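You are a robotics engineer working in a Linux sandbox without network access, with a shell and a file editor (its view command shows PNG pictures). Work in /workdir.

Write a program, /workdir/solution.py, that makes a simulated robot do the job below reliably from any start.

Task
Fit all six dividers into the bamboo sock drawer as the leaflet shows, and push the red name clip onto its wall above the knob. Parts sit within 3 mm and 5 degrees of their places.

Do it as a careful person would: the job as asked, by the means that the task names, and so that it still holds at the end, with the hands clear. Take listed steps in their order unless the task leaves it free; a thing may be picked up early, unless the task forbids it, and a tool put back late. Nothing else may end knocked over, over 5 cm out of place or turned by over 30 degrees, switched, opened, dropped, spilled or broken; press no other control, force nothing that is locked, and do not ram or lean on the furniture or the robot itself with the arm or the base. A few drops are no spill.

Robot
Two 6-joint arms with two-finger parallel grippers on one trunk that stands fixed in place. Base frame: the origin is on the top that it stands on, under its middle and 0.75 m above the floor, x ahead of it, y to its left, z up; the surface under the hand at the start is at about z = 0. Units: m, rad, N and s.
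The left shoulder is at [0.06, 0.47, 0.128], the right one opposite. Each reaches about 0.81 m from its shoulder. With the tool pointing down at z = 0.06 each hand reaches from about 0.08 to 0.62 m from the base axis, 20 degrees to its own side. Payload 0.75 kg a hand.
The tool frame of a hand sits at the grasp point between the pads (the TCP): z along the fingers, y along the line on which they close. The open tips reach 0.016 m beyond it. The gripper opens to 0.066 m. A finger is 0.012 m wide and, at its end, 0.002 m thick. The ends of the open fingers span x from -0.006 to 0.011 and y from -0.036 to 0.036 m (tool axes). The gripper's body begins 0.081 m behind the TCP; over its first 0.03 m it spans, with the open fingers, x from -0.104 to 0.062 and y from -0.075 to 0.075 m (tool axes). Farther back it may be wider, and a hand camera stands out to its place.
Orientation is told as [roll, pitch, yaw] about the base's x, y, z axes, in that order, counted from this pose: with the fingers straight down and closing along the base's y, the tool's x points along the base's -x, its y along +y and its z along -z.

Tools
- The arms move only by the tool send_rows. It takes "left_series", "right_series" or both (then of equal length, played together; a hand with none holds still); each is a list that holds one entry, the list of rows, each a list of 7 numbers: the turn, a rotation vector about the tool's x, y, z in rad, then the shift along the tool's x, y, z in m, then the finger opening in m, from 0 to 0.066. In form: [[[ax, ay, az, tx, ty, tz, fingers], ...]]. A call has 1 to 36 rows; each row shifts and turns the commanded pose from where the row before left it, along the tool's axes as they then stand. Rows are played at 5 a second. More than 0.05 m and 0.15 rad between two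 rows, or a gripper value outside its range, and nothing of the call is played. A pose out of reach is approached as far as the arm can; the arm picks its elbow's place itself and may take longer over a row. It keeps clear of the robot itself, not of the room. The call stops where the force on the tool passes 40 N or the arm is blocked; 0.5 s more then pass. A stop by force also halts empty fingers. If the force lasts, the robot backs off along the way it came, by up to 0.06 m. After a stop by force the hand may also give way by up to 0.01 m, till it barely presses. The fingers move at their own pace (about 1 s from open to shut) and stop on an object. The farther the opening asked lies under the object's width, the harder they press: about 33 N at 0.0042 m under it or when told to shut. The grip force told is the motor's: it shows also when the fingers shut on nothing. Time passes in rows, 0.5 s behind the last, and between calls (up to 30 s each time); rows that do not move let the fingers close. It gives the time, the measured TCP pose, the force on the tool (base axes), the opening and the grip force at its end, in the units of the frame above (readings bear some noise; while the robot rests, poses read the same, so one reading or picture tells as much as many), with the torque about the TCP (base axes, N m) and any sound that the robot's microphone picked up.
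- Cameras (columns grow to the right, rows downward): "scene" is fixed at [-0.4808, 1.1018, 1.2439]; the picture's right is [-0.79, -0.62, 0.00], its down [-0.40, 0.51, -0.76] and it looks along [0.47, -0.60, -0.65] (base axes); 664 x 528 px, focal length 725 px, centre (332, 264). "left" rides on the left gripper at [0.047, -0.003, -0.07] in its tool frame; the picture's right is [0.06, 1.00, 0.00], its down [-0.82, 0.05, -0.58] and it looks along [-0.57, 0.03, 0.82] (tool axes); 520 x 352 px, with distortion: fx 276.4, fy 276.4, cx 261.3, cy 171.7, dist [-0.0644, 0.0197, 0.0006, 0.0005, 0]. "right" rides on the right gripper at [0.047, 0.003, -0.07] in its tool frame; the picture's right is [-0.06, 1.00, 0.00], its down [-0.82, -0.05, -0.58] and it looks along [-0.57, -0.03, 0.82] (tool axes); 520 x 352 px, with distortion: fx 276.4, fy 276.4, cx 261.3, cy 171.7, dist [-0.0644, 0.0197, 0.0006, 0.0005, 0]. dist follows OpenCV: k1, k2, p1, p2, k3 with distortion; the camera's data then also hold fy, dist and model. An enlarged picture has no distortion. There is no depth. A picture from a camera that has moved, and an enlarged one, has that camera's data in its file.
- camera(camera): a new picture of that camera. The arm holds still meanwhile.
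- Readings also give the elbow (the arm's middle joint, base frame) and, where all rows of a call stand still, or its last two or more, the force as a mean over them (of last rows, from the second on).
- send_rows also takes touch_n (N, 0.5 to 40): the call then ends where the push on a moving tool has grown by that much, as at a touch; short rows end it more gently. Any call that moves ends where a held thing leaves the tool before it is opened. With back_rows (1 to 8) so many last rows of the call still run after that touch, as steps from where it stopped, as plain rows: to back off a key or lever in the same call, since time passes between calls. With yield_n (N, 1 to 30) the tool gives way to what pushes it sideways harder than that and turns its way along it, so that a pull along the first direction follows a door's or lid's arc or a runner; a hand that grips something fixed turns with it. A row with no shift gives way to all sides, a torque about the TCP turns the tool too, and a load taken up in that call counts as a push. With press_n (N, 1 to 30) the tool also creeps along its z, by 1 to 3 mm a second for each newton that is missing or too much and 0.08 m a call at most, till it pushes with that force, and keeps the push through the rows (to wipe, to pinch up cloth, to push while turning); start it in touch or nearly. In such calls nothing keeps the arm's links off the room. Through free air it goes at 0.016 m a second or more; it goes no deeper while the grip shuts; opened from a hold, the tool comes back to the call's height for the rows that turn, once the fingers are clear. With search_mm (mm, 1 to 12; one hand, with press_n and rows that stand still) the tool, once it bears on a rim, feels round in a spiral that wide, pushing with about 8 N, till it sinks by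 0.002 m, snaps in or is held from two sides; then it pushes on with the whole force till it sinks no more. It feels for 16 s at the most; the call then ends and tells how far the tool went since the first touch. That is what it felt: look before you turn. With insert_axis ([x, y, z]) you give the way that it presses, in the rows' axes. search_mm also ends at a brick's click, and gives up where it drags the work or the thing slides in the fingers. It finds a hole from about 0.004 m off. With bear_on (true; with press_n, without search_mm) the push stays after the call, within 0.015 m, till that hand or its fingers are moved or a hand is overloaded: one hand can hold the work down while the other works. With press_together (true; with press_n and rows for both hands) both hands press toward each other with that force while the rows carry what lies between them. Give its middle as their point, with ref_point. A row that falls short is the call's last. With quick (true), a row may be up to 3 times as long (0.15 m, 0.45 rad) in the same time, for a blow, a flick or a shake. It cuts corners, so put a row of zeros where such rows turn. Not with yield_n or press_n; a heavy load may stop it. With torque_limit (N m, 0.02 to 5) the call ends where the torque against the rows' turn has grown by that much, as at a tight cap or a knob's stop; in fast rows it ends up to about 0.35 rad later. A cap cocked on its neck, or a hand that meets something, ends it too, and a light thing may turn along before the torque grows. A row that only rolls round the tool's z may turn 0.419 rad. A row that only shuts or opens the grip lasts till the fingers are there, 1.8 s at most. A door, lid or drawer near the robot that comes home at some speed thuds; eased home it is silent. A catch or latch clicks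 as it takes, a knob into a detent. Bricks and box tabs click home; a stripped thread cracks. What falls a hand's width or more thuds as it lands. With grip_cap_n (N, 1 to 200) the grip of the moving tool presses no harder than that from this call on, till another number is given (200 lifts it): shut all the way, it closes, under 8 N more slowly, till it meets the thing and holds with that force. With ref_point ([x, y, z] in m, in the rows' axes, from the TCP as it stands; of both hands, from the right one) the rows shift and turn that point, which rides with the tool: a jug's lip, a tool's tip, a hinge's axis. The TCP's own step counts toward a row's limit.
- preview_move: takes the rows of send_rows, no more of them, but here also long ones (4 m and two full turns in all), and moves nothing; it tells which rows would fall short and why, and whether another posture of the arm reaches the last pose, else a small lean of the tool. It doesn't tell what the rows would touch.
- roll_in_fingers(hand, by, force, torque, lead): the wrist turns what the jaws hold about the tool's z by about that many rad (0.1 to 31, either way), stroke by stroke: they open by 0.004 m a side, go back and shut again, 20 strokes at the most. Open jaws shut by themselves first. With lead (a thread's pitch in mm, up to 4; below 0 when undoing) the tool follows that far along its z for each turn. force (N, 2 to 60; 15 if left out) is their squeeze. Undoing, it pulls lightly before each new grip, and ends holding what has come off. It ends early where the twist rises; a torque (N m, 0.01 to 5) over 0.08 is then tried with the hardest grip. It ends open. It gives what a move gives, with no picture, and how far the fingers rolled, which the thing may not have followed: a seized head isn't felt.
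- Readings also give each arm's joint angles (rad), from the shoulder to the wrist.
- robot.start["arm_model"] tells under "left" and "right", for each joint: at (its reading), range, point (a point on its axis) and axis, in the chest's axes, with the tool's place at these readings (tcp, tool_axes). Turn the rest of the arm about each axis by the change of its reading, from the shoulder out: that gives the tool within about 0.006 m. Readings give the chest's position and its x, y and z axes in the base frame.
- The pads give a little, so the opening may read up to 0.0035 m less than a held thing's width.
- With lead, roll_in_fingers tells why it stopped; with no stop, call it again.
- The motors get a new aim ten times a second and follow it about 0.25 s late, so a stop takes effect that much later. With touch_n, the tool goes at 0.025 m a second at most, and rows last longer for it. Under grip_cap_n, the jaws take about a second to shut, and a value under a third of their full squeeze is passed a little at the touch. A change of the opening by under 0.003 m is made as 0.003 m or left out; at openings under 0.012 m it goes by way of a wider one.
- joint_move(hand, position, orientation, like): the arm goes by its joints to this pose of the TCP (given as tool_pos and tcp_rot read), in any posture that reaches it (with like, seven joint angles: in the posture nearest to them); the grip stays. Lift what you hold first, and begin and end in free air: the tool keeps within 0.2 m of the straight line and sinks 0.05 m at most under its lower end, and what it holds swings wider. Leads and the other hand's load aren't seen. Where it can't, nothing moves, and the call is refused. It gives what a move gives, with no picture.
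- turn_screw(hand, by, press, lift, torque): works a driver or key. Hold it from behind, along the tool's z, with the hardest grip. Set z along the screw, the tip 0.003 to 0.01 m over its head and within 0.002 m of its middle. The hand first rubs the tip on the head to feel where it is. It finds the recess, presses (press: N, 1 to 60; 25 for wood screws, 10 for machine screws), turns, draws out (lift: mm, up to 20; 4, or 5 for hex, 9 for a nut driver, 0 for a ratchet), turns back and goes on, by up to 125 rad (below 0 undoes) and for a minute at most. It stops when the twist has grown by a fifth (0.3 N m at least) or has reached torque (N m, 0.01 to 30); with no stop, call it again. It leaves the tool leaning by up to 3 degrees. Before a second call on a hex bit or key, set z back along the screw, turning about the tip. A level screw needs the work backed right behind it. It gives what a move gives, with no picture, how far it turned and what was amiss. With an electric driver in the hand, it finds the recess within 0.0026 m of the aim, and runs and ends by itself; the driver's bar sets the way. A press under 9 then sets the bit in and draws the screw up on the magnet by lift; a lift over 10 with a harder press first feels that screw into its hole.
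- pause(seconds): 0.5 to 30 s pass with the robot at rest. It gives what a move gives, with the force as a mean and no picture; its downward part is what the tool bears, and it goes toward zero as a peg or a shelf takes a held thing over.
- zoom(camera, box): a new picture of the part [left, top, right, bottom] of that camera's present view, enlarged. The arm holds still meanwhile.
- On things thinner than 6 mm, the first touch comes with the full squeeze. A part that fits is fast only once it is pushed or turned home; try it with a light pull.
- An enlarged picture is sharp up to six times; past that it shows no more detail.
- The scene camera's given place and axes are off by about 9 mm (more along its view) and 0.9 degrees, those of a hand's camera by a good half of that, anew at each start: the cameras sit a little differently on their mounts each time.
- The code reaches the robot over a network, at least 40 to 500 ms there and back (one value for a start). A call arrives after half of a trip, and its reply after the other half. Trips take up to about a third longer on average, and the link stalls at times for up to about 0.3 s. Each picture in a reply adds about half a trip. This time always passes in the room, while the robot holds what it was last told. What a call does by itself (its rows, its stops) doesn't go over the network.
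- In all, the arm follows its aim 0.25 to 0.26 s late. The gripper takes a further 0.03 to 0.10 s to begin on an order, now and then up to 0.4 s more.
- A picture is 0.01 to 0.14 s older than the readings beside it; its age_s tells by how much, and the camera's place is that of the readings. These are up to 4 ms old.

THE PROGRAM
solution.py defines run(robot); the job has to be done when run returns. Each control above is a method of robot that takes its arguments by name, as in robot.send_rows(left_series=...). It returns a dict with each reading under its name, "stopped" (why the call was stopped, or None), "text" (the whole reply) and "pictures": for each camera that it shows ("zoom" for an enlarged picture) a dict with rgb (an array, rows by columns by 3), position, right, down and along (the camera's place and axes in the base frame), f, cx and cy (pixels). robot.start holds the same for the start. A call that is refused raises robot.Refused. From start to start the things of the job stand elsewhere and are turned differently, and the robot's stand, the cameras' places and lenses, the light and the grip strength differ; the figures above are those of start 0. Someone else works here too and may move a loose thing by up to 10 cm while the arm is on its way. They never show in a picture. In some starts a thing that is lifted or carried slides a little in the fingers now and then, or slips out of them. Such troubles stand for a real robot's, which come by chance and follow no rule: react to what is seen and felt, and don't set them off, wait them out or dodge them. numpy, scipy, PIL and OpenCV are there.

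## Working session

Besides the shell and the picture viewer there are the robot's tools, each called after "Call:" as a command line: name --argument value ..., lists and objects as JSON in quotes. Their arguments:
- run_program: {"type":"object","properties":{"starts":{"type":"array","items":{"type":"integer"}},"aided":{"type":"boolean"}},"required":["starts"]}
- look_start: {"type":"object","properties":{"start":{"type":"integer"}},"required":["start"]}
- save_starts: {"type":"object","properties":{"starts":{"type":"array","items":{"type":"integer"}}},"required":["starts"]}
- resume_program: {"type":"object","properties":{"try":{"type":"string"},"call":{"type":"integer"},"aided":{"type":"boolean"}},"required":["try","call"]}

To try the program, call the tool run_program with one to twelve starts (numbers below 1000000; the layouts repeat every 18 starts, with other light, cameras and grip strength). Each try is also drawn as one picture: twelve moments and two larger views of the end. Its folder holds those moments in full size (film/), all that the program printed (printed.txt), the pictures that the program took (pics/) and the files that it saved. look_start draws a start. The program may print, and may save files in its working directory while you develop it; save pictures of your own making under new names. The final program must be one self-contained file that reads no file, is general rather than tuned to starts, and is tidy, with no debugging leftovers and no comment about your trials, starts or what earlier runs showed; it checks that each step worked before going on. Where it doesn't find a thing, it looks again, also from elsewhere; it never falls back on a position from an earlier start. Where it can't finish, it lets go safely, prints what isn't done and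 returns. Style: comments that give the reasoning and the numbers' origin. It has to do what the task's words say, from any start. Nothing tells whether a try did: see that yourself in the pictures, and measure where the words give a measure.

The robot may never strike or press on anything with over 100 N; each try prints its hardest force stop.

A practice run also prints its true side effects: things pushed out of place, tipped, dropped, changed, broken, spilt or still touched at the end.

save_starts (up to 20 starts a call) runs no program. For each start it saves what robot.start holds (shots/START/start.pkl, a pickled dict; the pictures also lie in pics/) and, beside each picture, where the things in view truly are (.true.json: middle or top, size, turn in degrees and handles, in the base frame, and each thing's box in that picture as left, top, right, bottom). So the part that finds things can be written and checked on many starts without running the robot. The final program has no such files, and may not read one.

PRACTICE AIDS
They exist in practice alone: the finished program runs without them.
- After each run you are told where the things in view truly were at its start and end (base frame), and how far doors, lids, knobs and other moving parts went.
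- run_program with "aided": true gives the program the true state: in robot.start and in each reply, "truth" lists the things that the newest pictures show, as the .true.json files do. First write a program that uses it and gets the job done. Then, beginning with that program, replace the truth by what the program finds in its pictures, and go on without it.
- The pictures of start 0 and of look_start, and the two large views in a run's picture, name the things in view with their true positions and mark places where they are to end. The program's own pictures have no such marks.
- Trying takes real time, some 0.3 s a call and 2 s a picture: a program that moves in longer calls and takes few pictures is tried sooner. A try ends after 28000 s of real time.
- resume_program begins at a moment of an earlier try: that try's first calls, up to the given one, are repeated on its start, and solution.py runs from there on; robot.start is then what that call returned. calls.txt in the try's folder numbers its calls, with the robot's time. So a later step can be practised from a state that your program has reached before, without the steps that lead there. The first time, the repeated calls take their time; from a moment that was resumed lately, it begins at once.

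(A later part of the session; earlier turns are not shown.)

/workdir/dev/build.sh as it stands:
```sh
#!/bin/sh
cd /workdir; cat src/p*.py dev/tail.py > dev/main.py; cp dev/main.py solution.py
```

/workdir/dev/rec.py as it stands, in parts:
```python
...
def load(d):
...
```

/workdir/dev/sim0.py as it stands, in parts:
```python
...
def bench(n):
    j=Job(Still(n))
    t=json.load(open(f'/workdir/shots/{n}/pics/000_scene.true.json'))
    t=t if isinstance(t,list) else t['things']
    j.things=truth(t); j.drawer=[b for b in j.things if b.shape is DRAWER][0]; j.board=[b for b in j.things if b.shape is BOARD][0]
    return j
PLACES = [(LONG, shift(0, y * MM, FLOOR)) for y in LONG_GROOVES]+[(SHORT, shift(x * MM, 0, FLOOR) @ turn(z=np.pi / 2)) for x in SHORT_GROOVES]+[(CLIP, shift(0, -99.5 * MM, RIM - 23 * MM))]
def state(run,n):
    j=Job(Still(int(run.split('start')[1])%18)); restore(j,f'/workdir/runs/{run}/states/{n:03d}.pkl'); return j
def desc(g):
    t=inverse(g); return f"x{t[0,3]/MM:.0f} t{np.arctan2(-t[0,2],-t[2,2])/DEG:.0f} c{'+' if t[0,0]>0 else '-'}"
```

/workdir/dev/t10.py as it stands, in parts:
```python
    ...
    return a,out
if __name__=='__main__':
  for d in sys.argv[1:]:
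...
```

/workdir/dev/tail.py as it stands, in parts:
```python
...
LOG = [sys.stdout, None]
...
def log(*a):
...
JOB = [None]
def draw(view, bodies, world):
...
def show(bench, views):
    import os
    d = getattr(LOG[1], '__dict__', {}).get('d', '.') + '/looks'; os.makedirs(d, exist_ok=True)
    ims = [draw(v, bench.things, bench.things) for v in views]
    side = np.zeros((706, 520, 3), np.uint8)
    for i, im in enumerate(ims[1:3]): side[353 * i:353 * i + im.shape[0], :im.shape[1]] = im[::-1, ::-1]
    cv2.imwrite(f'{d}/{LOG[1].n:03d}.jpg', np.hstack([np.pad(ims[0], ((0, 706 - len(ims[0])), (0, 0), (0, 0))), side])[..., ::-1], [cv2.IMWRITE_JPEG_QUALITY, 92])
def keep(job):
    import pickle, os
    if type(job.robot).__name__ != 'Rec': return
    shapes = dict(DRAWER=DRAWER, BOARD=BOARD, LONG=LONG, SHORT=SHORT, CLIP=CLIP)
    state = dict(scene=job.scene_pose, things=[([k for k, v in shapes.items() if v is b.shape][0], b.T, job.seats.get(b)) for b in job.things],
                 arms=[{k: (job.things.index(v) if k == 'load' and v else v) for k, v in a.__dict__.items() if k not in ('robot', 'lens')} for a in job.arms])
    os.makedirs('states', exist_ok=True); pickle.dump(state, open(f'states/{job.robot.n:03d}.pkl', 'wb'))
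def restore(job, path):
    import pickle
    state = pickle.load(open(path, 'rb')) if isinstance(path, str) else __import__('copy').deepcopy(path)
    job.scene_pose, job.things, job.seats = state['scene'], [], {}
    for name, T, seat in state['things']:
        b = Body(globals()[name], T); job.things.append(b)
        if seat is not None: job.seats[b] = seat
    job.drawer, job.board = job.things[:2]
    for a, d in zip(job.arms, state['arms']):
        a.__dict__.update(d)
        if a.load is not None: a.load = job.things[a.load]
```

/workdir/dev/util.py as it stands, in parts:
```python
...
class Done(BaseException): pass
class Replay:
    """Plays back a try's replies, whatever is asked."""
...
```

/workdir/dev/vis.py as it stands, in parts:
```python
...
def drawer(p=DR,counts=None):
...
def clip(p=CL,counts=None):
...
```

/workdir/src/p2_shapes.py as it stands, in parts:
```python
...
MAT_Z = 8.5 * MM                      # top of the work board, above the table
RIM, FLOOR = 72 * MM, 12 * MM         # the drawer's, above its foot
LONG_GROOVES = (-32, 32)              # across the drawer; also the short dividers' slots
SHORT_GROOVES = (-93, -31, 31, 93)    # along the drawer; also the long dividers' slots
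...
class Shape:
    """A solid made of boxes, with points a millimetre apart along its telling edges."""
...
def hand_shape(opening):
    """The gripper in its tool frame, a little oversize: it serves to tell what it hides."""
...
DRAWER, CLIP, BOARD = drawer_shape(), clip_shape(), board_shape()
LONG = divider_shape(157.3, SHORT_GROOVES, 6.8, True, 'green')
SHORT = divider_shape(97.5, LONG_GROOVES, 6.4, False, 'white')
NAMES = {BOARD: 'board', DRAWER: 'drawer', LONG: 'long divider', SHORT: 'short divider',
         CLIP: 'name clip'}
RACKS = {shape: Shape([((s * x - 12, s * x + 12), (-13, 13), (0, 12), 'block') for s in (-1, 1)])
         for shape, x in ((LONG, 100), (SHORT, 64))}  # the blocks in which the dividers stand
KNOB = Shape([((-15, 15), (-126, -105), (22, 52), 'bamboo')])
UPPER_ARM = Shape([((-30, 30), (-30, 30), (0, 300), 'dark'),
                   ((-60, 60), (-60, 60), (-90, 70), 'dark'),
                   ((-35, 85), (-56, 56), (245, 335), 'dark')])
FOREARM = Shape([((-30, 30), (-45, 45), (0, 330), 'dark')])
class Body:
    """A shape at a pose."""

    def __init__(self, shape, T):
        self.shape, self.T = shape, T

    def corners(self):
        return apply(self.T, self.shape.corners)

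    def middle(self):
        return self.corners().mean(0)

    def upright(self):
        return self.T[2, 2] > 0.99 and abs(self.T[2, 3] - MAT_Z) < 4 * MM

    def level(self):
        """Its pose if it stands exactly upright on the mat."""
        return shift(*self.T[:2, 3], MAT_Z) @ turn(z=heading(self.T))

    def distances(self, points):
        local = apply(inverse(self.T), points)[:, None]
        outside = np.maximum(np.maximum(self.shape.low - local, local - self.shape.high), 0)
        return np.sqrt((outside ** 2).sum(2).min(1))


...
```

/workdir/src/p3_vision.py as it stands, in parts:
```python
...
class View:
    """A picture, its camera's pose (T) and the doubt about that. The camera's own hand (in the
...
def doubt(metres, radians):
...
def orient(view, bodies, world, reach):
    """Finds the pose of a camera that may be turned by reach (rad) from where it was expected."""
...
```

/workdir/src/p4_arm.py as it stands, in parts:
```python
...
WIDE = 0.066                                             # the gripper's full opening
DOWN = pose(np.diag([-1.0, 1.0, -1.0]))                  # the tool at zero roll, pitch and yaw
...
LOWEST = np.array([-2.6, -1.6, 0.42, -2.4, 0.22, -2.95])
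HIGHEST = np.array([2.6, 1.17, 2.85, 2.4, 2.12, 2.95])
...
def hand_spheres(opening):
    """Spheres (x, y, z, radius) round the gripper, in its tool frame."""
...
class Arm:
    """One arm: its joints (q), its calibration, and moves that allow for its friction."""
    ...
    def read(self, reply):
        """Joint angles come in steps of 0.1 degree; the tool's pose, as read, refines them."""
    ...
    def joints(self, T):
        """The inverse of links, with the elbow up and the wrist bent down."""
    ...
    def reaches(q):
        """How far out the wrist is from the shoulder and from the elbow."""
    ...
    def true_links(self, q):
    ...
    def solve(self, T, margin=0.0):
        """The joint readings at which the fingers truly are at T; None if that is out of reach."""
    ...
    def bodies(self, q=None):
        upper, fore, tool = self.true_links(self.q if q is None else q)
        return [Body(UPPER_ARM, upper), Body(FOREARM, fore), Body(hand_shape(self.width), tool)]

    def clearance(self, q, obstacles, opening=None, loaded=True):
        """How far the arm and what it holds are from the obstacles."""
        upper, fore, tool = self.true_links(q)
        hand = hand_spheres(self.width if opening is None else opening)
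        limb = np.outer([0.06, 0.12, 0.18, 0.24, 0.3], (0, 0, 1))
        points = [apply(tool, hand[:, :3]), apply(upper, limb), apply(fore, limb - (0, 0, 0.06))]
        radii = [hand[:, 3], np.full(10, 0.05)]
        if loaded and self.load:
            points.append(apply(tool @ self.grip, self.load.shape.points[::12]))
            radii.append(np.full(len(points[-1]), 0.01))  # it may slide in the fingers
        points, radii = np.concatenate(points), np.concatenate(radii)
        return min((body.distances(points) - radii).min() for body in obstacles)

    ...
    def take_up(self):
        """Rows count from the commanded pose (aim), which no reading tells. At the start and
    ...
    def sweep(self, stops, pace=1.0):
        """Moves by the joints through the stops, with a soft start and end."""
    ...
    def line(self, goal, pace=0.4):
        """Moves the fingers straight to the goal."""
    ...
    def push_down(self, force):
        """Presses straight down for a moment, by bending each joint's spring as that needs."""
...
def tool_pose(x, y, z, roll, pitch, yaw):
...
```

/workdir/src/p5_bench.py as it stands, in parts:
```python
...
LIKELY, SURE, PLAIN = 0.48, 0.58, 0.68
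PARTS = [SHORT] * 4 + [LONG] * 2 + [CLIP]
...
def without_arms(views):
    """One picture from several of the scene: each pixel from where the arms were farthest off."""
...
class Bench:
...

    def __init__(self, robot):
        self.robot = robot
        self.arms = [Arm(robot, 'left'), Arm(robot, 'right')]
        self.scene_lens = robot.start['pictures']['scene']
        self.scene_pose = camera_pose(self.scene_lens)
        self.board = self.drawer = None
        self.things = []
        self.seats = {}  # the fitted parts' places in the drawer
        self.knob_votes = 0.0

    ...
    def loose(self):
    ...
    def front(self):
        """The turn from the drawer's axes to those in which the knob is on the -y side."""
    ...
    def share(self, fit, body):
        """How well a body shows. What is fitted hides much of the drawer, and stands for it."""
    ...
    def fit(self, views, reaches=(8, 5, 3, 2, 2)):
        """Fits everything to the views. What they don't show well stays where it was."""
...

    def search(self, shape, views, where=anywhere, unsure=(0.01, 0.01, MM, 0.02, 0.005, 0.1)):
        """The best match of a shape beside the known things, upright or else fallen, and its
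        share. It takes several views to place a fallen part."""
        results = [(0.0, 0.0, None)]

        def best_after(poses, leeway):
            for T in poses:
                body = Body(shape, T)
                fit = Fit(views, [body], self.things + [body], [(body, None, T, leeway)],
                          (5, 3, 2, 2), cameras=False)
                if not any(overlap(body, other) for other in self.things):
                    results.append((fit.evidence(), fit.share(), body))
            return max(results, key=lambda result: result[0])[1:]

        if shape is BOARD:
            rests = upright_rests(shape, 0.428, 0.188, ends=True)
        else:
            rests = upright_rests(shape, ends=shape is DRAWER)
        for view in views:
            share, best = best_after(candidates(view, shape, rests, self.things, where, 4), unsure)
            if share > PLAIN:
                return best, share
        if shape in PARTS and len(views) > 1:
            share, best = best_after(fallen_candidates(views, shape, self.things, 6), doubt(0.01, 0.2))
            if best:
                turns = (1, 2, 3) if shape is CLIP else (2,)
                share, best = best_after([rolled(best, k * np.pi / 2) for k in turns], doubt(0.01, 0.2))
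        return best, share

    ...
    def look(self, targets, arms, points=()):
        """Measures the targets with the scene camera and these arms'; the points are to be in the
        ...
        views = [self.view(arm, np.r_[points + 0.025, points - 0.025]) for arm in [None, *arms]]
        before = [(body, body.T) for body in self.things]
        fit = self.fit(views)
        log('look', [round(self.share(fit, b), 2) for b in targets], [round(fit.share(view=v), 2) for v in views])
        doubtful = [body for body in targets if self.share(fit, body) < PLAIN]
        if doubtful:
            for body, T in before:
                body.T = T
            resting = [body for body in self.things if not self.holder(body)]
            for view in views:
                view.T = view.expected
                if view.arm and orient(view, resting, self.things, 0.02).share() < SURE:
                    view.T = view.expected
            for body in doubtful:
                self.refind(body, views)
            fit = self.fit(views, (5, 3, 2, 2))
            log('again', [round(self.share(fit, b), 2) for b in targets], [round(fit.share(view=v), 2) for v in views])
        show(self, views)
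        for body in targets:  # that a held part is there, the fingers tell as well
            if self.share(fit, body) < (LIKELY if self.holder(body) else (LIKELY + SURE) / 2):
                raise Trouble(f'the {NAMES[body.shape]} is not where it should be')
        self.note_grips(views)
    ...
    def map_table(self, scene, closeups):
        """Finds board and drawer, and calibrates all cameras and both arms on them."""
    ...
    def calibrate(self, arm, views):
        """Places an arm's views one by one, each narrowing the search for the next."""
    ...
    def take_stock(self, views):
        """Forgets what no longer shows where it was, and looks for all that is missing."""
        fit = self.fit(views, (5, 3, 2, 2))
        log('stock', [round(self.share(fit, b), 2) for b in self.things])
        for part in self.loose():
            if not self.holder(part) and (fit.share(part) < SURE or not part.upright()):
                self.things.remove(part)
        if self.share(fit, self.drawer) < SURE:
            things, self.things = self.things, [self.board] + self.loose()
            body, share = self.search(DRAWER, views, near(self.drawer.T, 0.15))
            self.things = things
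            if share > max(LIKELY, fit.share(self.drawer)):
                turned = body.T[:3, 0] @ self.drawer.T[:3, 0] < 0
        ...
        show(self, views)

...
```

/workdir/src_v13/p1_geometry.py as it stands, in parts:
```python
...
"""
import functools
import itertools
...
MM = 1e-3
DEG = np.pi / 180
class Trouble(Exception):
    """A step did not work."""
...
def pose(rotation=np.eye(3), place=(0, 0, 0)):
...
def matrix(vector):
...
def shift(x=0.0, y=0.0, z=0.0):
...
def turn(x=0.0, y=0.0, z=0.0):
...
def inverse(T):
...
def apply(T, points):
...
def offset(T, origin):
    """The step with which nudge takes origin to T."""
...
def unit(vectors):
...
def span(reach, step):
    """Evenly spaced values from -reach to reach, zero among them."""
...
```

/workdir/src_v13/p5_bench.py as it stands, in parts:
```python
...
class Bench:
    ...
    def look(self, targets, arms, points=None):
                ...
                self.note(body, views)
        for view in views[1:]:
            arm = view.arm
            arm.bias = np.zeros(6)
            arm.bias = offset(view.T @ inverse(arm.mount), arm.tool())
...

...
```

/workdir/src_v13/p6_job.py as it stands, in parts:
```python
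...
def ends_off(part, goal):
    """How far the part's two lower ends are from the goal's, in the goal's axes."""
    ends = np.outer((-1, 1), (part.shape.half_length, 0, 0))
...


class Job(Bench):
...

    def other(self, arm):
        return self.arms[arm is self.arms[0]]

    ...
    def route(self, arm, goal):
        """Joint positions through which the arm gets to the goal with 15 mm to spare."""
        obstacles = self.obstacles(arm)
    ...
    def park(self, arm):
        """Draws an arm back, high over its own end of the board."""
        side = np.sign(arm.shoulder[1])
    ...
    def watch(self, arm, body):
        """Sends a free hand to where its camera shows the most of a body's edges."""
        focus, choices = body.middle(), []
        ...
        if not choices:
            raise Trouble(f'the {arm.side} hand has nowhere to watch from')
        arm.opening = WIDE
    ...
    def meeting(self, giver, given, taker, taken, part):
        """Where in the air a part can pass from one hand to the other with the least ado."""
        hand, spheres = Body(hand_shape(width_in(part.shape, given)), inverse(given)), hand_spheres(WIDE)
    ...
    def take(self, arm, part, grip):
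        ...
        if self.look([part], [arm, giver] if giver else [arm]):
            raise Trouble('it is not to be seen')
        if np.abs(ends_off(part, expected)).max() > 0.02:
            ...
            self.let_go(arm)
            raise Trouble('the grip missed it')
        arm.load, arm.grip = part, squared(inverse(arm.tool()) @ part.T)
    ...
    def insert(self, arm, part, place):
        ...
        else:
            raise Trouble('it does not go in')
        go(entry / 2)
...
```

```bash
cd /workdir && python - <<'EOF'
def sub(path, old, new):
    s=open(path).read(); assert old in s, old
    open(path,'w').write(s.replace(old,new,1))
sub('src/p5_bench.py','''            if not self.holder(part) and (fit.share(part) < SURE or not part.upright()):''','''            if not self.holder(part) and fit.share(part) < (SURE if part.upright() else PLAIN):''')
EOF
rm src/p6_job.py
cat > src/p6_moves.py <<'EOF'


# ---------------------------------------------------------------------------------------------
# Getting about
# ---------------------------------------------------------------------------------------------

UP = 0.06       # how far a hand stands off, along its fingers, before and after a grip
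LIFT = 0.09     # takes a part clear of its neighbours and of the drawer's rim
NARROW = 0.018  # how much wider than a part the fingers open beside its neighbours

# Poses of both hands for a look round: above all that stands on the board, and varied in every
# joint, so that the pictures calibrate the arms.
ROUND = np.array([((0.22, 0.06, 0.20, -0.2, -0.3, 0.3), (0.33, -0.38, 0.20, 0.0, -0.4, 1.5)),
                  ((0.44, 0.20, 0.23, 0.0, 0.0, 1.3), (0.33, -0.20, 0.19, 0.0, 0.1, -0.3)),
                  ((0.37, 0.42, 0.28, 0.0, 0.1, 0.0), (0.22, -0.19, 0.16, 0.0, -0.6, 0.0)),
                  ((0.49, 0.29, 0.21, 0.0, -0.1, -2.3), (0.25, -0.02, 0.20, 0.2, -0.4, 0.5)),
                  ((0.36, 0.33, 0.22, 0.0, -0.4, -1.5), (0.30, -0.12, 0.24, 0.0, -0.5, 1.2)),
                  ((0.22, 0.31, 0.18, 0.0, -0.4, -0.2), (0.47, -0.11, 0.20, 0.0, -0.5, 1.9))])


def box(x, y, z, T=np.eye(4)):
    return Body(Shape([(x, y, z, 'dark')]), T)


class Mover(Bench):
    """Moves the arms among the things."""

    def other(self, arm):
        return self.arms[arm is self.arms[0]]

    def surroundings(self):
        """What stands round the board is not mapped but kept out of: the mast behind, the leaflet
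        leaning back ahead, the clear box on the left, odds and ends on the right."""
        board = shift(*self.board.T[:2, 3])
        return [box((-400, 38), (-38, 38), (0, 600)), box((-400, 58), (-58, 58), (0, 110)),
                box((0, 300), (-350, 350), (0, 320), board @ shift(x=0.21) @ turn(y=28 * DEG)),
                box((-220, 400), (458, 900), (0, 235), board),
                box((-250, 400), (-900, -600), (0, 60), board),
                box((0, 400), (-900, -760), (0, 320), board)]

    def obstacles(self, but):
        """The table comes first. It counts as 5 mm lower, since fingertips may touch the mat."""
        return ([box((-900, 900), (-900, 900), (-200, MAT_Z / MM - 5))] + self.fixtures
                + [Body(KNOB, self.drawer.T @ self.front())]
                + [body for body in self.things if body not in (self.board, but)])

    def route(self, arm, goal):
        """Joint positions through which the arm gets to the goal with 15 mm to spare."""
        obstacles = self.obstacles(arm.load) + self.other(arm).bodies()
        ends = [arm.clearance(q, obstacles) for q in (arm.q, goal)]
        if ends[1] < 0:
            return None

        def free(a, b):
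            count = int(np.abs((b - a) * (1, 1, 1, 0.5, 0.5, 0.4)).max() / 0.04) + 2
            for q in np.linspace(a, b, count)[np.argsort(np.arange(count) * 0.618 % 1)]:
                # Near an end that is itself in a tight spot, less has to do.
                need = min([0.015] + [gap - MM + 0.05 * np.abs(q - end).max()
                                      for gap, end in zip(ends, (arm.q, goal))])
                if arm.clearance(q, obstacles) < need:
                    return False
            return True

        def raised(q, height):
            above = arm.solve(shift(z=height) @ arm.tool(q))
            return q - (0, 2 * height, 0, 0, 0, 0) if above is None else above

        routes = [[goal]] + [[raised(arm.q, h), raised(goal, h), goal] for h in (0.04, 0.08, 0.14)]
        for spread in np.linspace(0.1, 0.7, 120):
            via = np.clip((arm.q + goal) / 2 + self.random.normal(0, spread, 6), LOWEST, HIGHEST)
            routes += [[via, goal], [raised(arm.q, 0.04), via, raised(goal, 0.04), goal]]
        return next((stops for stops in routes
                     if all(free(a, b) for a, b in zip([arm.q] + stops, stops))), None)

    def go_to_any(self, arm, poses):
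        """Takes the tool to the first of the poses to which there is a free way, if any."""
        for T in poses:
            goal = arm.solve(T, margin=-0.02)
            stops = goal is not None and self.route(arm, goal)
            if stops:
                log('travel', arm.side, len(stops), T[:3, 3] / MM)
                arm.sweep(stops, 0.8 if arm.load else 1)
                return True
        return False

    def travel(self, arm, T):
        other = self.other(arm)
        if not (self.go_to_any(arm, [T])
                or not other.load and self.park(other) and self.go_to_any(arm, [T])):
            raise Trouble(f'there is no free way for the {arm.side} arm')

    def park(self, arm):
        """Draws an arm back, high over its own end of the board."""
        side = np.sign(arm.shoulder[1])
        return self.go_to_any(arm, [tool_pose(0.24, 0.33 * side, 0.22, 0, 0, -0.6 * side)])

    def watch(self, arm, body):
        """Sends a free hand to where its camera shows the most of a body's edges."""
        focus, choices, other = body.middle(), [], self.other(arm).bodies()
        lowered = [Body(link.shape, shift(z=-LIFT) @ link.T) for link in other]
        obstacles = self.obstacles(None) + other + lowered
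        bearing = np.arctan2(*(focus - arm.shoulder)[1::-1])
        view = View(arm.lens, None, None, other, Body(hand_shape(WIDE), inverse(arm.mount)))
        # The body is to appear 10 degrees short of the fingertips, where nothing hides it.
        eye = inverse(shift(*arm.mount[:3, 3]) @ turn(y=-17 * DEG))
        for swing, dip, far in itertools.product(span(1.2, 0.4), (30, 45, 60),
                                                 (0.22, 0.3, 0.38, 0.46)):
            T = (shift(*focus) @ turn(z=bearing + swing) @ turn(y=(dip - 90) * DEG) @ DOWN
                 @ shift(z=-far) @ eye)
            q = arm.solve(T, margin=0.03)
            if q is not None and arm.clearance(q, obstacles, WIDE) > 0.025:
                view.T = T @ arm.mount
                outline = view.outline([body, self.drawer], self.things, spacing=3)
                counts = np.bincount(3 * outline.owner + outline.axis, minlength=6)
                worth = np.sqrt(counts) @ (1, 1, 1, 0.3, 0.3, 0.3)
                choices.append((1.5 * np.abs(q - arm.q).max() - worth, T))
        arm.opening = WIDE
        if not self.go_to_any(arm, cheapest(choices)[:8]):
            raise Trouble(f'the {arm.side} hand has nowhere to watch from')

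    def survey(self):
        """Looks over the whole board with the free hands, each time from a little elsewhere."""
        area = list(itertools.product((0.15, 0.62), (-0.4, 0.62), (0, 0.08)))
        for arm in self.arms:
            arm.take_up()
        overviews, closeups = [self.view(None, area)], [self.view(arm) for arm in self.arms]
        for pair in self.lookouts:
            for arm, p in sorted(zip(self.arms, pair), key=lambda each: -abs(each[1][1])):
                if arm.load:
                    continue
                arm.opening = WIDE
                if not self.board:
                    arm.sweep([arm.joints(tool_pose(*p))])
                elif not self.go_to_any(arm, [shift(z=z) @ tool_pose(*p) for z in (0, 0.05)]):
                    continue
                closeups.append(self.view(arm))
            overviews.append(self.view(None, area))
        self.lookouts = ROUND + self.random.uniform(-1, 1, ROUND.shape) * doubt(0.012, 0.08)
        scene = without_arms(overviews)
        if self.board:
            self.take_stock([scene] + [view for view in closeups if self.oriented(view)])
        else:
            self.take_stock(self.map_table(scene, closeups))
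            self.fixtures = self.surroundings() + [Body(RACKS[part.shape], part.level())
                                                   for part in self.loose() if part.shape in RACKS]
EOF
cat > src/p7_plan.py <<'EOF'


# ---------------------------------------------------------------------------------------------
# Choosing grips. A grip is the part's pose in the tool frame.
# ---------------------------------------------------------------------------------------------

def grips(shape, faces, places, tilts, depths):
    """Grips with their costs: at these places along the part (mm from its middle), leaning outward
    by these tilts (degrees), with the fingertips so deep (mm). The best of each comes first.

    faces: turns of the part's axes, after which the hand comes down z and closes along y.
    """
    found, middle = [], shift(z=shape.height / 2)
    for face, (i, x), (j, tilt), (k, deep), flip, spin in itertools.product(
            faces, enumerate(places), enumerate(tilts), enumerate(depths), (0, np.pi), (0, np.pi)):
        if x or tilt or not spin:
            top = apply(inverse(middle @ face), shape.corners)[:, 2].max()
            # The hand leans about a point 6 mm from the tips, which is 10 mm beyond its origin.
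            tool = (middle @ face @ turn(z=flip) @ shift(x * MM, 0, top + (6 - deep) * MM)
                    @ turn(y=tilt * DEG) @ turn(z=spin) @ shift(z=10 * MM) @ DOWN)
            found.append((0.4 * i + 0.25 * j + 0.6 * k, inverse(tool)))
    return found


TOP, BOTTOM, SIDES = np.eye(4), turn(x=np.pi), [turn(x=np.pi / 2), turn(x=-np.pi / 2)]
BETWEEN_SLOTS = {LONG: (0, 62, 120), SHORT: (0, 63)}
NEAR_ENDS = {LONG: (112, 74, 144), SHORT: (80, 60, 90)}

# For fitting: from the top, where the fingers pass between the crossing dividers.
FITTING = {shape: grips(shape, [TOP], places, (0, 10, 20, 30), (22, 14))
           for shape, places in BETWEEN_SLOTS.items()}
FITTING[CLIP] = grips(CLIP, [TOP], [0], (0, 10, 20, 30), [14])
# For passing from hand to hand: leaning out from an end, which leaves the middle free.
PASSING = {shape: grips(shape, [TOP, BOTTOM], places, (60, 50, 40, 30, 15), (18, 11))
           for shape, places in NEAR_ENDS.items()}
PASSING[CLIP] = []
# For a part that has fallen: a divider across its height or by its foot, the clip by its ends.
FETCHING = {shape: grips(shape, SIDES, places, (0, 15, 30), (12, 6.5))
            + grips(shape, [BOTTOM], places, (0, 15, 30), (22, 14))
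            for shape, places in BETWEEN_SLOTS.items()}
FETCHING[CLIP] = grips(CLIP, [face @ turn(z=np.pi / 2) for face in (TOP, BOTTOM, *SIDES)],
                       [0], (0, 15, 30, 45), [13])


def width_in(shape, grip):
    return np.ptp(shape.corners, axis=0)[np.abs(grip[1, :3]).argmax()]


def squared(shape, grip):
    """A grip once the pads have centred the part and turned it parallel to them."""
    across = grip[:3, np.abs(grip[1, :3]).argmax()]
    T = pose(matrix(np.cross(across * np.sign(across[1]), (0, 1, 0)))) @ grip
    return shift(y=-Body(shape, T).middle()[1]) @ T


def strain(q):
    """A stretched arm sags and sticks more, so its fine moves are coarser."""
    return 10 * max(0.85 - q[2], 0)


def hands_fit(shape, given, taken):
    """Whether a second hand can come and take a part that the first one holds."""
    hand, spheres = Body(hand_shape(width_in(shape, given)), inverse(given)), hand_spheres(WIDE)
    return all((hand.distances(apply(inverse(taken) @ shift(z=-back), spheres[:, :3]))
                - spheres[:, 3]).min() > 0.012 for back in (0, UP / 2, UP))


class Planner(Mover):
    """Finds poses at which a hand can grip, pass on, set down or fit a part."""

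    def can(self, arm, part, T, grip, lift=LIFT):
        """Whether the arm can hold the part at T, come and go, and lift it. A grip that it has
        already is never quite the planned one, so that gets some leeway."""
        tool, leeway = T @ inverse(grip), grip is arm.grip
        qs = [arm.solve(P, 0.0 if leeway else 0.03)
              for P in (tool, tool @ shift(z=-UP), shift(z=lift) @ tool)]
        if any(q is None for q in qs) or np.ptp(qs, axis=0).max() > 1 + 0.1 * leeway:
            return False
        opening, obstacles = min(width_in(part.shape, grip) + NARROW, WIDE), self.obstacles(part)
        return all(arm.clearance(q, obstacles, fingers, loaded=False) > (spare - 3 * leeway) * MM
                   for q, fingers, spare in zip(qs, (opening, WIDE, opening), (0, 8, 8)))

    def way_in(self, arm, part, grip, place):
        """The place, turned end for end if that suits the arm better, and the strain there."""
        choices = []
        if grip[2, 2] < -0.8 and abs(grip[1, 1]) > 0.9:  # from the top, across the thickness
            for seat in (place, place @ turn(z=np.pi)):
                q = arm.solve(self.drawer.T @ seat @ inverse(grip))
                if q is not None:
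                    choices.append((strain(q) + 0.01 * abs(q[5]), (seat, strain(q))))
        lift = RIM - place[2, 3] + 0.025
        return next((way for way in cheapest(choices)
                     if self.can(arm, part, self.drawer.T @ way[0], grip, lift)), (None, np.inf))

    def meeting(self, giver, part, given, taken):
        """Where in the air a part can pass from one hand to the other with the least ado."""
        if not hands_fit(part.shape, given, taken):
            return None
        taker, choices = self.other(giver), []
        for lean in (0, 0.25, 0.5, 0.7):  # the taker points straight down, or both lean in part
            down = unit(lean * given[2, :3] + (1 - lean) * taken[2, :3])
            level = pose(Rotation.align_vectors([(0, 0, -1)], [down])[0].as_matrix())
            level = level @ shift(z=-part.shape.height / 2)
            for x, y, z, yaw in itertools.product((0.3, 0.38), (-0.06, 0.02, 0.1), (0.16, 0.21, 0.26),
                                                  np.arange(12) * np.pi / 6):
                T = shift(x, y, z) @ turn(z=yaw) @ level
                qs = [giver.solve(T @ inverse(given), 0.15), taker.solve(T @ inverse(taken), 0.15)]
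                if all(q is not None for q in qs):
                    bent = np.square(np.array(qs) - (0, 0, 1.5, 0, 1.3, 0)) @ (1, 1, 1, 1, 1, 0.2)
                    choices.append((bent.sum() + 2 * lean + 5 * z, (T, qs)))
        obstacles = self.obstacles(part)
        for T, qs in cheapest(choices)[:60]:
            points = apply(T, part.shape.points[::12])
            if (min(body.distances(points).min() for body in obstacles) > 0.03
                    and taker.clearance(qs[1], giver.bodies(qs[0])[:2], WIDE, loaded=False) > 0.03
                    and self.can(giver, part, T, given, 0) and self.can(taker, part, T, taken, 0)):
                return T
        return None

    def free_spot(self, arm, part, grip, roll):
        """Where on the mat a part can be set down with room round it, rolled about its length."""
        rest = turn(x=roll)
        rest[2, 3] = -apply(rest, part.shape.corners)[:, 2].min()
        if (rest @ inverse(grip))[2, 2] > -0.45:  # the hand would lie on the table
            return None
        poses = np.array([self.board.T @ shift(x, y) @ turn(z=yaw) @ rest for x, y, yaw in
                          itertools.product(span(0.39, 0.03), span(0.15, 0.03), span(np.pi, np.pi / 4))])
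        spine = np.outer(span(part.shape.half_length, 0.04), (1, 0, 0)) + (0, 0, 0.013)
        points = np.concatenate([apply(T, spine) for T in poses])
        room = np.min([body.distances(points) for body in self.obstacles(part)[1:]], 0)
        room = room.reshape(len(poses), -1).min(1)
        far = np.linalg.norm(poses[:, :3, 3] - self.drawer.T[:3, 3], axis=1)
        far += np.linalg.norm(poses[:, :3, 3] - self.arms[0].shoulder, axis=1)
        return next((T for T in cheapest(zip(far - 20 * np.minimum(room, 0.07), poses))[:300]
                     if self.can(arm, part, T, grip)), None)

    def ways(self, part, place):
        """Ways to get a part on toward its place, cheapest first: (arm, grip, step, how). The
        arm has the part in that grip, or picks it up so; then comes the step."""
        shape, holder, firsts = part.shape, self.holder(part), []
        if holder:
            firsts.append((0, holder, holder.grip))
        else:
            for (cost, grip), arm in itertools.product(
                    FITTING[shape] + PASSING[shape] + FETCHING[shape], self.arms):
                tool = part.T @ inverse(grip)
                if tool[2, 2] < -0.4 and self.can(arm, part, part.T, grip):
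                    firsts.append((cost + strain(arm.solve(tool)), arm, grip))
        lasts = [(cost + self.way_in(arm, part, grip, place)[1], arm, grip)
                 for cost, grip in FITTING[shape] for arm in self.arms]
        ways = []
        for cost, arm, grip in firsts:
            ways.append((cost + self.way_in(arm, part, grip, place)[1], (arm, grip, 'fit', place)))
            ways += [(cost + 2 + more, (arm, grip, 'pass', taken))
                     for more, taker, taken in lasts if taker is not arm]
            # These only change the grip: the other hand will pass it back, or it is picked up anew.
            ways += [(cost + 9 + more, (arm, grip, 'pass', taken)) for more, taken in PASSING[shape]]
            if shape is CLIP:
                ways += [(cost + 9 + 3 * abs(roll), (arm, grip, 'set down', roll))
                         for roll in (0, np.pi / 2, -np.pi / 2)]
        return cheapest(way for way in ways if way[0] < np.inf)
EOF
cat > src/p8_job.py <<'EOF'


# ---------------------------------------------------------------------------------------------
# The job
# ---------------------------------------------------------------------------------------------

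def ends_off(part, goal):
    """How far the part's two lower ends are from the goal's, in the goal's axes."""
    ends = np.outer((-1, 1), (part.shape.half_length, 0, 0))
    return apply(inverse(goal) @ part.T, ends) - ends


class Job(Planner):
    """Does the leaflet's steps."""

    def take(self, arm, part, grip):
        """Grips a part where it rests or where the other hand holds it, unless it has moved."""
        giver, width = self.holder(part), width_in(part.shape, grip)
        arm.opening, expected = WIDE, part.T
        self.travel(arm, part.T @ inverse(grip) @ shift(z=-UP))
        self.look([part], [arm, giver] if giver else [arm])
        if np.abs(ends_off(part, expected)).max() > 0.012:
            log('moved', ends_off(part, expected).ravel() / MM)
            return
        goal = part.T @ inverse(grip)
        arm.set_fingers(min(width + NARROW, WIDE))
        for stop in (goal @ shift(z=-0.025), goal):
            arm.line(stop)
            arm.trim(stop, within=MM)
        log('at grip', offset(arm.tool(), goal) / MM)
        arm.set_fingers(0.0)
        log('width', arm.width / MM)
        if not width - 3.7 * MM < arm.width < width + 3 * MM:  # the pads give by up to 3.5 mm
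            raise Trouble('the grip missed it')
        arm.load, arm.grip = part, squared(part.shape, inverse(arm.tool()) @ part.T)
        if giver:
            self.let_go(giver)
        else:
            arm.line(shift(z=LIFT) @ arm.tool())

    def let_go(self, arm):
        arm.load = None
        arm.set_fingers(min(arm.width + NARROW, WIDE))
        arm.line(arm.tool() @ shift(z=-UP))

    def hand_over(self, giver, part, T, grip):
        taker = self.other(giver)
        self.travel(giver, T @ inverse(giver.grip))
        self.watch(taker, part)  # from the side first: on its way in, it sees the part edge-on
        self.look([part], self.arms)
        self.take(taker, part, grip)

    def set_down(self, arm, part, T):
        self.travel(arm, shift(z=LIFT) @ T @ inverse(arm.grip))
        arm.line(shift(z=-MM) @ T @ inverse(arm.grip), pace=0.25)
        part.T = T
        self.let_go(arm)

    def insert(self, arm, part, seat):
        """Lines a held part up over its seat, lowers it in, presses it home and checks it."""
        entry = RIM - seat[2, 3]  # its height above its seat when it reaches the rim

        def goal(height=0.0):
            return self.drawer.T @ shift(z=height) @ seat

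        def go(height):
            arm.line(goal(height) @ inverse(arm.grip), pace=0.2)

        def trim():
            arm.trim(goal() @ inverse(arm.grip), arm.grip)

        def measure():
            self.look([self.drawer, part], self.arms, apply(goal(), part.shape.corners))
            log('ends', ends_off(part, goal()).ravel() / MM, 'grip', offset(arm.grip, grip0) / MM)
            return ends_off(part, goal())

        grip0 = arm.grip
        self.travel(arm, goal(entry + 0.025) @ inverse(arm.grip))
        self.watch(self.other(arm), part)
        for _ in range(4):
            measure()
            if not self.can(arm, part, goal(), arm.grip, entry):
                return  # it has slid too far in the fingers; the next step changes the grip
            go(entry + 6 * MM)
            for _ in range(4):
                trim()
                off = measure()
                if np.abs(off[:, :2]).max() < MM:  # the chamfers catch about 2.5 mm
                    break
            for height in np.arange(off[:, 2].mean() - 4 * MM, entry, -4 * MM):
                go(height)
                trim()
            go(entry - 7 * MM)
            if measure()[:, 2].max() < entry - 2.5 * MM:  # both ends have entered
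                break
            go(entry + 0.02)
        else:
            raise Trouble('it does not go in')
        go(entry / 2)
        go(-2 * MM)
        for force in (24, 32) if part.shape is CLIP else (10, 24):  # push fits take up to 24 N
            arm.push_down(force)
            if measure()[:, 2].max() < 1.5 * MM:
                break
        self.let_go(arm)
        arm.set_fingers(WIDE)
        if np.linalg.norm(measure(), axis=1).max() > 3 * MM:
            raise Trouble('it does not sit in its place')
        self.seats[part] = seat

    def advance(self, part, place):
        """Takes the next step on a part's way to its place; False if there is no way."""
        for arm, grip, step, how in self.ways(part, place):
            if step == 'fit':
                T = self.way_in(arm, part, grip, how)[0]
            else:
                T = (self.meeting if step == 'pass' else self.free_spot)(arm, part, grip, how)
            if T is None:
                continue
            log('==', NAMES[part.shape], arm.side, 'has' if arm.load else 'takes', desc(grip), step, desc(how) if step == 'pass' else '')
            if not arm.load:
                self.take(arm, part, grip)
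            elif step == 'fit':
                self.insert(arm, part, T)
            elif step == 'pass':
                self.hand_over(arm, part, T, how)
            else:
                self.set_down(arm, part, T)
            return True
        return False

    def back_off(self):
        """Gets both hands out of wherever a failed step has left them."""
        reply = self.robot.pause(seconds=1)  # what has fallen comes to rest
        for arm in self.arms:
            arm.read(reply)
        for arm in sorted(self.arms, key=lambda each: each.load is not None):
            with contextlib.suppress(Trouble, self.robot.Refused):
                room = arm.clearance(arm.q, self.obstacles(arm.load), WIDE)
                if room < 0.02 and arm.load:
                    arm.line(shift(z=max(0.11 - arm.load.corners()[:, 2].min(), 0)) @ arm.tool())
                elif room < 0.02 or not arm.load and arm.width < NARROW:
                    self.let_go(arm)

    def put_away(self):
        """Sets down on the mat whatever a hand still holds."""
        for arm in self.arms:
            for roll in (0, np.pi / 2, -np.pi / 2, np.pi):
                with contextlib.suppress(Trouble, self.robot.Refused):
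                    T = self.free_spot(arm, arm.load, arm.grip, roll) if arm.load else None
                    if T is not None:
                        self.set_down(arm, arm.load, T)

    def fill(self, shape, place):
        """Gets a part of this shape to the place. After each mishap it takes stock and goes on."""
        fitted, mishaps, astray = len(self.seats), 0, False
        for _ in range(40):
            try:
                keep(self)
                if astray:
                    if mishaps % 3 == 0:  # the same grip keeps failing: start afresh
                        self.put_away()
                    self.survey()
                    astray = False
                parts = [part for part in self.loose() if part.shape is shape]
                held = [part for part in parts if self.holder(part)]
                if not held:
                    for arm in self.arms:
                        arm.calibrate()
                # A fallen part may be in the others' way, so it comes first; then the nearest.
                parts.sort(key=lambda part: (part.upright(), np.linalg.norm(
                    part.middle() - self.drawer.middle())))
                if not any(self.advance(part, place) for part in held or parts):
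                    raise Trouble('no hand gets at it' if parts else 'it is not to be seen')
                if len(self.seats) > fitted:
                    return True
            except (Trouble, self.robot.Refused) as trouble:
                log('TROUBLE', trouble)
                print(f'{NAMES[shape]}: {trouble}')
                self.back_off()
                mishaps, astray = mishaps + 1, True
                if mishaps == 8:
                    break
        return False

    def places(self):
        """In the leaflet's order. The short dividers stand on the right, so those nearest to the
        left arm go to the places that only it reaches."""
        for y in LONG_GROOVES:
            yield LONG, shift(0, y * MM, FLOOR)
        shorts = [shift(x * MM, 0, FLOOR) @ turn(z=np.pi / 2) for x in SHORT_GROOVES]
        for place in sorted(shorts, key=lambda T: -(self.drawer.T @ T)[1, 3]):
            yield SHORT, place
        # The clip straddles wall and lining, and its back rests on the rim.
        yield CLIP, self.front() @ shift(0, -99.5 * MM, RIM - 23 * MM)

    def work(self):
        for _ in range(4):
            try:
                self.survey()
                break
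            except (Trouble, self.robot.Refused) as trouble:
                log('TROUBLE', trouble)
                print(f'first look round: {trouble}')
        else:
            return
        for shape, place in self.places():
            if not self.fill(shape, place):
                self.put_away()
                break
        for arm in self.arms:
            with contextlib.suppress(Trouble, self.robot.Refused):
                self.park(arm)


def run(robot):
    job = JOB[0] = Job(robot)
    job.work()
    for shape in (LONG, SHORT, CLIP):
        missing = PARTS.count(shape) - sum(part.shape is shape for part in job.seats)
        if missing:
            print(f'Not done: {missing} x {NAMES[shape]} not fitted.')
EOF
python - <<'EOF'
def sub(path, old, new):
    s=open(path).read(); assert old in s, old
    open(path,'w').write(s.replace(old,new,1))
sub('/workdir/src/p1_geometry.py','import functools','import contextlib\nimport functools')
open('/workdir/src/p1_geometry.py','a').write('''

def cheapest(choices):
    """The things among pairs of (cost, thing), cheapest first."""
    return [thing for _, thing in sorted(choices, key=lambda choice: choice[0])]
''')
sub('/workdir/src/p6_moves.py','''    def other(self, arm):''','''    def __init__(self, robot):
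        super().__init__(robot)
        self.fixtures, self.lookouts, self.random = [], ROUND, np.random.default_rng(0)

    def other(self, arm):''')
sub('/workdir/src/p5_bench.py','''            resting = [body for body in self.things if not self.holder(body)]
            for view in views:
                view.T = view.expected
                if view.arm and orient(view, resting, self.things, 0.02).share() < SURE:
                    view.T = view.expected
''','''            for view in views[1:]:
                self.oriented(view)
''')
sub('/workdir/src/p5_bench.py','''    def search(self, shape''','''    def oriented(self, view):
        """Whether a hand's view can be placed by the things at rest; else it stays as expected."""
        view.T, resting = view.expected, [body for body in self.things if not self.holder(body)]
        found = orient(view, resting, self.things, 0.02).share() > LIKELY
        view.T = view.T if found else view.expected
        return found

    def search(self, shape''')
sub('/workdir/src/p6_moves.py','''            self.take_stock([scene] + [view for view in closeups if self.oriented(view)])''','''            for view in closeups:
                self.orient(view)
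            self.take_stock([scene] + closeups)''')
s=open('/workdir/src/p5_bench.py').read()
s=s.replace('self.oriented(view)','self.orient(view)').replace('''    def oriented(self, view):
        """Whether a hand's view can be placed by the things at rest; else it stays as expected."""''','''    def orient(self, view):
        """Places a hand's view by the things at rest; if they don't show, it stays as expected."""''').replace('''        found = orient(view, resting, self.things, 0.02).share() > LIKELY
        view.T = view.T if found else view.expected
        return found
''','''        if orient(view, resting, self.things, 0.02).share() < LIKELY:
            view.T = view.expected
''')
open('/workdir/src/p5_bench.py','w').write(s)

s=open('/workdir/dev/tail.py').read()
a=s.index('    ims = [draw(v'); b=s.index('def keep(job)')
s=s[:a]+'''    ims = [draw(v, bench.things, bench.things) for v in views]
    cols = max(len(ims) // 2, 1)
    side = np.zeros((706, 520 * cols, 3), np.uint8)
    for i, im in enumerate(ims[1:]): side[353 * (i % 2):353 * (i % 2) + im.shape[0], 520 * (i // 2):520 * (i // 2) + im.shape[1]] = im[::-1, ::-1][:353, :520]
    cv2.imwrite(f'{d}/{LOG[1].n:03d}.jpg', np.hstack([np.pad(ims[0], ((0, 706 - len(ims[0])), (0, 0), (0, 0))), side])[..., ::-1], [cv2.IMWRITE_JPEG_QUALITY, 92])
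def desc(g):
    t = inverse(g); return f"[x{t[0,3]/MM:.0f} z{t[2,3]/MM:.0f} dir {(t[:3,2]*100).astype(int)} cl {'xyz'[np.abs(t[:3,1]).argmax()]} c{'+' if t[0,0]>0 else '-'}]"
'''+s[b:]
s=s.replace("state = dict(scene=job.scene_pose,","state = dict(scene=job.scene_pose, knob=job.knob_votes, racks=[('LONG' if b.shape is RACKS[LONG] else 'SHORT', b.T) for b in job.fixtures if b.shape in RACKS.values()],")
s=s.replace("    job.drawer, job.board = job.things[:2]\n","    job.drawer, job.board = job.things[:2]\n    job.knob_votes = state.get('knob', 1); job.fixtures = job.surroundings() + [Body(RACKS[globals()[n]], T) for n, T in state.get('racks', [])]\n")
open('/workdir/dev/tail.py','w').write(s)
s=open('/workdir/dev/sim0.py').read()
s=s[:s.index('def desc')].replace("    return j\nPLACES","    j.fixtures=j.surroundings()+[Body(RACKS[p.shape],p.level()) for p in j.loose() if p.shape in RACKS]\n    return j\nPLACES")
open('/workdir/dev/sim0.py','w').write(s)
EOF
cat > dev/kinsim.py <<'EOF'
"""Kinematic stand-in: perfect arms, no pictures; checks the planning."""
from sim0 import *
import io
def patch(j,verbose=False):
    def follow(arm,path):
        for q in path:
            c=arm.clearance(q,j.other(arm).bodies(),loaded=False)
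            j.worst=min(j.worst,c)
        arm.q=path[-1]; arm.width=arm.width if arm.load else arm.opening
        if arm.load: arm.load.T=arm.tool()@arm.grip
    def set_fingers(arm,o):
        arm.opening=o; arm.width=o if o else j.want
    Arm.follow=follow; Arm.set_fingers=set_fingers; Arm.trim=lambda *a,**k:None; Arm.push_down=lambda *a:None
    j.look=lambda *a,**k:None; j.worst=1
    take=j.take
    def t(arm,part,grip):
        j.want=width_in(part.shape,grip)-MM; take(arm,part,grip)
    j.take=t
    def survey(): raise Done()
    j.survey=survey; j.back_off=lambda:None
    def lg(*a):
        if a[0] in('==','TROUBLE') and (verbose or a[0]=='TROUBLE' or a[3]=='has'): print('  ',*a[1:])
    main.log=lg
if __name__=='__main__':
    for n in map(int,sys.argv[1:]):
        j=bench(n); patch(j); print('start',n); t0=time.time()
        ok=[j.go_to_any(a,[tool_pose(*p)]) for pair in ROUND for a,p in sorted(zip(j.arms,pair),key=lambda e:-abs(e[1][1]))]
        if not all(ok): print('round',ok)
        try:
            for shape,place in j.places(): j.fill(shape,place)
        except Done: pass
        print(f'  {time.time()-t0:.0f}s worst {j.worst/MM:.0f}',[j.park(a) for a in j.arms])
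EOF
sh dev/build.sh; cd dev; python kinsim.py 0 10
```

```text
start 0
   long divider left has [x-0 z52 dir [   0    0 -100] cl y c-] fit 
   long divider left has [x-0 z52 dir [   0    0 -100] cl y c-] fit 
   short divider right has [x-89 z51 dir [ 86   0 -49] cl y c+] pass [x0 z52 dir [   0    0 -100] cl y c-]
   short divider left has [x-0 z52 dir [  0   0 -99] cl y c-] fit 
   short divider right has [x-89 z51 dir [ 86   0 -50] cl y c+] pass [x0 z52 dir [   0    0 -100] cl y c-]
   short divider left has [x-0 z52 dir [  0   0 -99] cl y c-] fit 
   short divider right has [x-89 z51 dir [ 86   0 -50] cl y c+] pass [x0 z52 dir [   0    0 -100] cl y c-]
   short divider left has [x-0 z52 dir [  0   0 -99] cl y c-] fit 
   short divider right has [x65 z52 dir [-17   0 -98] cl y c-] fit 
   name clip left has [x2 z28 dir [-17   0 -98] cl y c-] fit 
  19s worst 4 [True, True]
start 10
   long divider left has [x-0 z52 dir [   0    0 -100] cl y c-] fit 
   long divider left has [x-0 z52 dir [   0    0 -100] cl y c-] fit 
   short divider right has [x-89 z51 dir [ 86   0 -49] cl y c+] pass [x0 z52 dir [   0    0 -100] cl y c-]
   short divider left has [x-0 z52 dir [  0   0 -99] cl y c-] fit 
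   short divider right has [x-65 z55 dir [ 49   0 -86] cl y c+] fit 
   short divider right has [x65 z52 dir [-17   0 -98] cl y c-] fit 
   short divider right has [x63 z52 dir [   0    0 -100] cl y c-] fit 
   name clip left has [x-0 z20 dir [  0 -70 -70] cl x c-] set down 
   name clip left has [x-0 z28 dir [   0    0 -100] cl y c-] fit 
  17s worst 0 [True, True]
```

```bash
cd /workdir/dev && python - <<'EOF'
s=open('kinsim.py').read()
s=s.replace("            j.worst=min(j.worst,c)\n","            if c<j.worst: j.worst=c; j.where=[f.name for f in __import__('traceback').extract_stack()][-5:-1]+[arm.side]\n")
s=s.replace("print(f'  {time.time()-t0:.0f}s worst {j.worst/MM:.0f}',","print(f'  {time.time()-t0:.0f}s worst {j.worst/MM:.0f}',j.where,")
s=s.replace("""        if a[0] in('==','TROUBLE') and (verbose or a[0]=='TROUBLE' or a[3]=='has'): print('  ',*a[1:])""","""        if a[0]=='TROUBLE' or verbose and a[0]=='==' and a[3]=='has': print('  ',*a[1:])
        elif a[0]=='==' and a[3]=='has':
            g=inverse(j.arms[a[2]=='right'].grip); print(f"{a[2][0]}{abs(g[0,3])/MM:.0f}/{np.arccos(min(1,-g[2,2]))/DEG:.0f}{dict(fit=';').get(a[5],'>')}",end=' ')""")
s=s.replace("print('start',n);","print('start',n,end=': ');")
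open('kinsim.py','w').write(s)
EOF
(python kinsim.py 0 1 2 3 4 5 6 7 8 > /tmp/a.txt 2>&1 & python kinsim.py 9 10 11 12 13 14 15 16 17 > /tmp/b.txt 2>&1; wait); cat /tmp/a.txt /tmp/b.txt
```

```text
start 0: l0/0; l0/0; r89/60> l0/0; r89/60> l0/0; r89/60> l0/0; r65/10; l2/10;   22s worst 4 ['insert', 'travel', 'go_to_any', 'sweep', 'left'] [True, True]
start 1: l0/0; l0/0; r89/60> l0/0; r89/60> l0/0; r5/30; r0/0; l0/0;   19s worst 12 ['insert', 'travel', 'go_to_any', 'sweep', 'left'] [True, True]
start 2: l0/0; l0/0; r89/60> l0/0; r89/60> l0/0; r89/60> l0/0; r3/20; l2/10;   19s worst 5 ['insert', 'watch', 'go_to_any', 'sweep', 'right'] [True, True]
start 3: l0/0; l0/0; r65/10; r66/20; r65/30; r89/60> l0/0; l0/0;   17s worst 7 ['insert', 'travel', 'go_to_any', 'sweep', 'right'] [True, True]
start 4: l0/0; l0/0; r66/20; r66/20; r66/20; r65/30; l0/0;   14s worst 13 ['advance', 'insert', 'go', 'line', 'left'] [True, True]
start 5: l0/0; l0/0; l66/20; r89/60> l0/0; r89/60> l0/0; r65/30; l0/0;   16s worst 16 ['advance', 'insert', 'go', 'line', 'left'] [True, True]
start 6: l0/0; l0/0; l66/20; r89/60> l0/0; r89/60> l0/0; r89/60> l0/0; l0/0;   18s worst 17 ['advance', 'insert', 'go', 'line', 'left'] [True, True]
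start 7: l0/0; l0/0; r63/0; r3/20; r5/30; r65/30; l3/20;   15s worst 14 ['advance', 'insert', 'go', 'line', 'left'] [True, True]
start 8: l0/0; l0/0; r66/20; r66/20; r66/20; r65/30; l0/0;   15s worst 14 ['advance', 'insert', 'go', 'line', 'left'] [True, True]
start 9: l2/10; l0/0; l66/20; r89/60> l0/0; r89/60> l0/0; r89/60> l0/0; l0/0;   22s worst 12 ['insert', 'watch', 'go_to_any', 'sweep', 'right'] [True, True]
start 10: l0/0; l0/0; r89/60> l0/0; r65/30; r65/10; r63/0; l0/45> l0/0;   18s worst 0 ['insert', 'travel', 'go_to_any', 'sweep', 'right'] [True, True]
start 11: l0/0; l0/0; l66/20; r89/60> l0/0; r65/30; r66/20; l3/20;   14s worst 14 ['advance', 'insert', 'go', 'line', 'left'] [True, True]
start 12: l0/0; l0/0; r89/60> l0/0; r89/60> l0/0; r65/30; r3/20; l2/10;   17s worst 14 ['advance', 'insert', 'go', 'line', 'left'] [True, True]
start 13: l0/0; l0/0; r89/60> l0/0; r89/60> l0/0; r65/10; r2/10; l0/0;   18s worst 5 ['insert', 'watch', 'go_to_any', 'sweep', 'right'] [True, True]
start 14: l0/0; l0/0; r65/10; r66/20; r65/30; r89/60> l0/0; l0/0;   16s worst 15 ['take', 'travel', 'go_to_any', 'sweep', 'right'] [True, True]
start 15: l117/30; l0/0; r89/60> l0/0; r89/60> l0/0; r89/60> l0/0; r65/30; l0/0;   21s worst 16 ['advance', 'insert', 'go', 'line', 'left'] [True, True]
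start 16: l0/0; l0/0; r89/60> l0/0; r89/60> l0/0; r89/60> l0/0; r65/10; l0/0;   18s worst -2 ['insert', 'watch', 'go_to_any', 'sweep', 'right'] [True, True]
start 17: l0/0; l0/0; r89/60> l0/0; r89/60> l0/0; r5/30; r0/0; l3/20;   18s worst 15 ['advance', 'insert', 'go', 'line', 'left'] [True, True]
```

```bash
cd /workdir && python - <<'EOF'
def sub(path, old, new):
    s=open(path).read(); assert old in s, old
    open(path,'w').write(s.replace(old,new,1))
sub('src/p2_shapes.py','''    """A shape at a pose."""

    def __init__(self, shape, T):
        self.shape, self.T = shape, T
''','''    """A shape at a pose; distances to it count as shorter by berth."""

    def __init__(self, shape, T, berth=0.0):
        self.shape, self.T, self.berth = shape, T, berth
''')
sub('src/p2_shapes.py','return np.sqrt((outside ** 2).sum(2).min(1))','return np.sqrt((outside ** 2).sum(2).min(1)) - self.berth')
sub('src/p4_arm.py','''        upper, fore, tool = self.true_links(self.q if q is None else q)
        return [Body(UPPER_ARM, upper), Body(FOREARM, fore), Body(hand_shape(self.width), tool)]
''','''        shapes = UPPER_ARM, FOREARM, hand_shape(self.width)
        return [Body(*link, 0.01) for link in zip(shapes, self.true_links(self.q if q is None else q))]
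''')
sub('src/p4_arm.py','hand = hand_spheres(self.width if opening is None else opening)','hand = hand_spheres(opening or max(self.width, self.opening))')
sub('src/p7_plan.py','giver.bodies(qs[0])[:2], WIDE, loaded=False) > 0.03','giver.bodies(qs[0])[:2], WIDE, loaded=False) > 0.02')
EOF
sh dev/build.sh; cd dev; cat > t19.py <<'EOF'
from util import *
R=Replay(sys.argv[1]); j=main.JOB[0]=Job(R); Arm.take_up=lambda s:None; main.show=lambda *a:None
j.survey(); print(R.n)
EOF
python t19.py 013_start9 | grep -v orient; python kinsim.py 10 16
```

```text
start 10: l0/0; l0/0; r89/60> l0/0; r65/30; r65/10; r63/0; l0/45> l0/0;   18s worst 6 ['insert', 'watch', 'go_to_any', 'sweep', 'right'] [True, True]
start 16: l0/0; l0/0; r89/60> l0/0; r89/60> l0/0; r89/60> l0/0; r65/10; l0/0;   20s worst -0 ['insert', 'watch', 'go_to_any', 'sweep', 'right'] [True, True]Traceback (most recent call last):
  File "/workdir/dev/t19.py", line 3, in <module>
    j.survey(); print(R.n)
    ~~~~~~~~^^
  File "/workdir/dev/main.py", line 1482, in survey
    scene = without_arms(overviews)
  File "/workdir/dev/main.py", line 1085, in without_arms
    best = (np.minimum(gaps, 25) + 0.1 * np.arange(len(views))[:, None, None]).argmax(0)
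            ~~~~~~~~~~^^^^^^^^^^
ValueError: setting an array element with a sequence. The requested array has an inhomogeneous shape after 1 dimensions. The detected shape was (7,) + inhomogeneous part.
```

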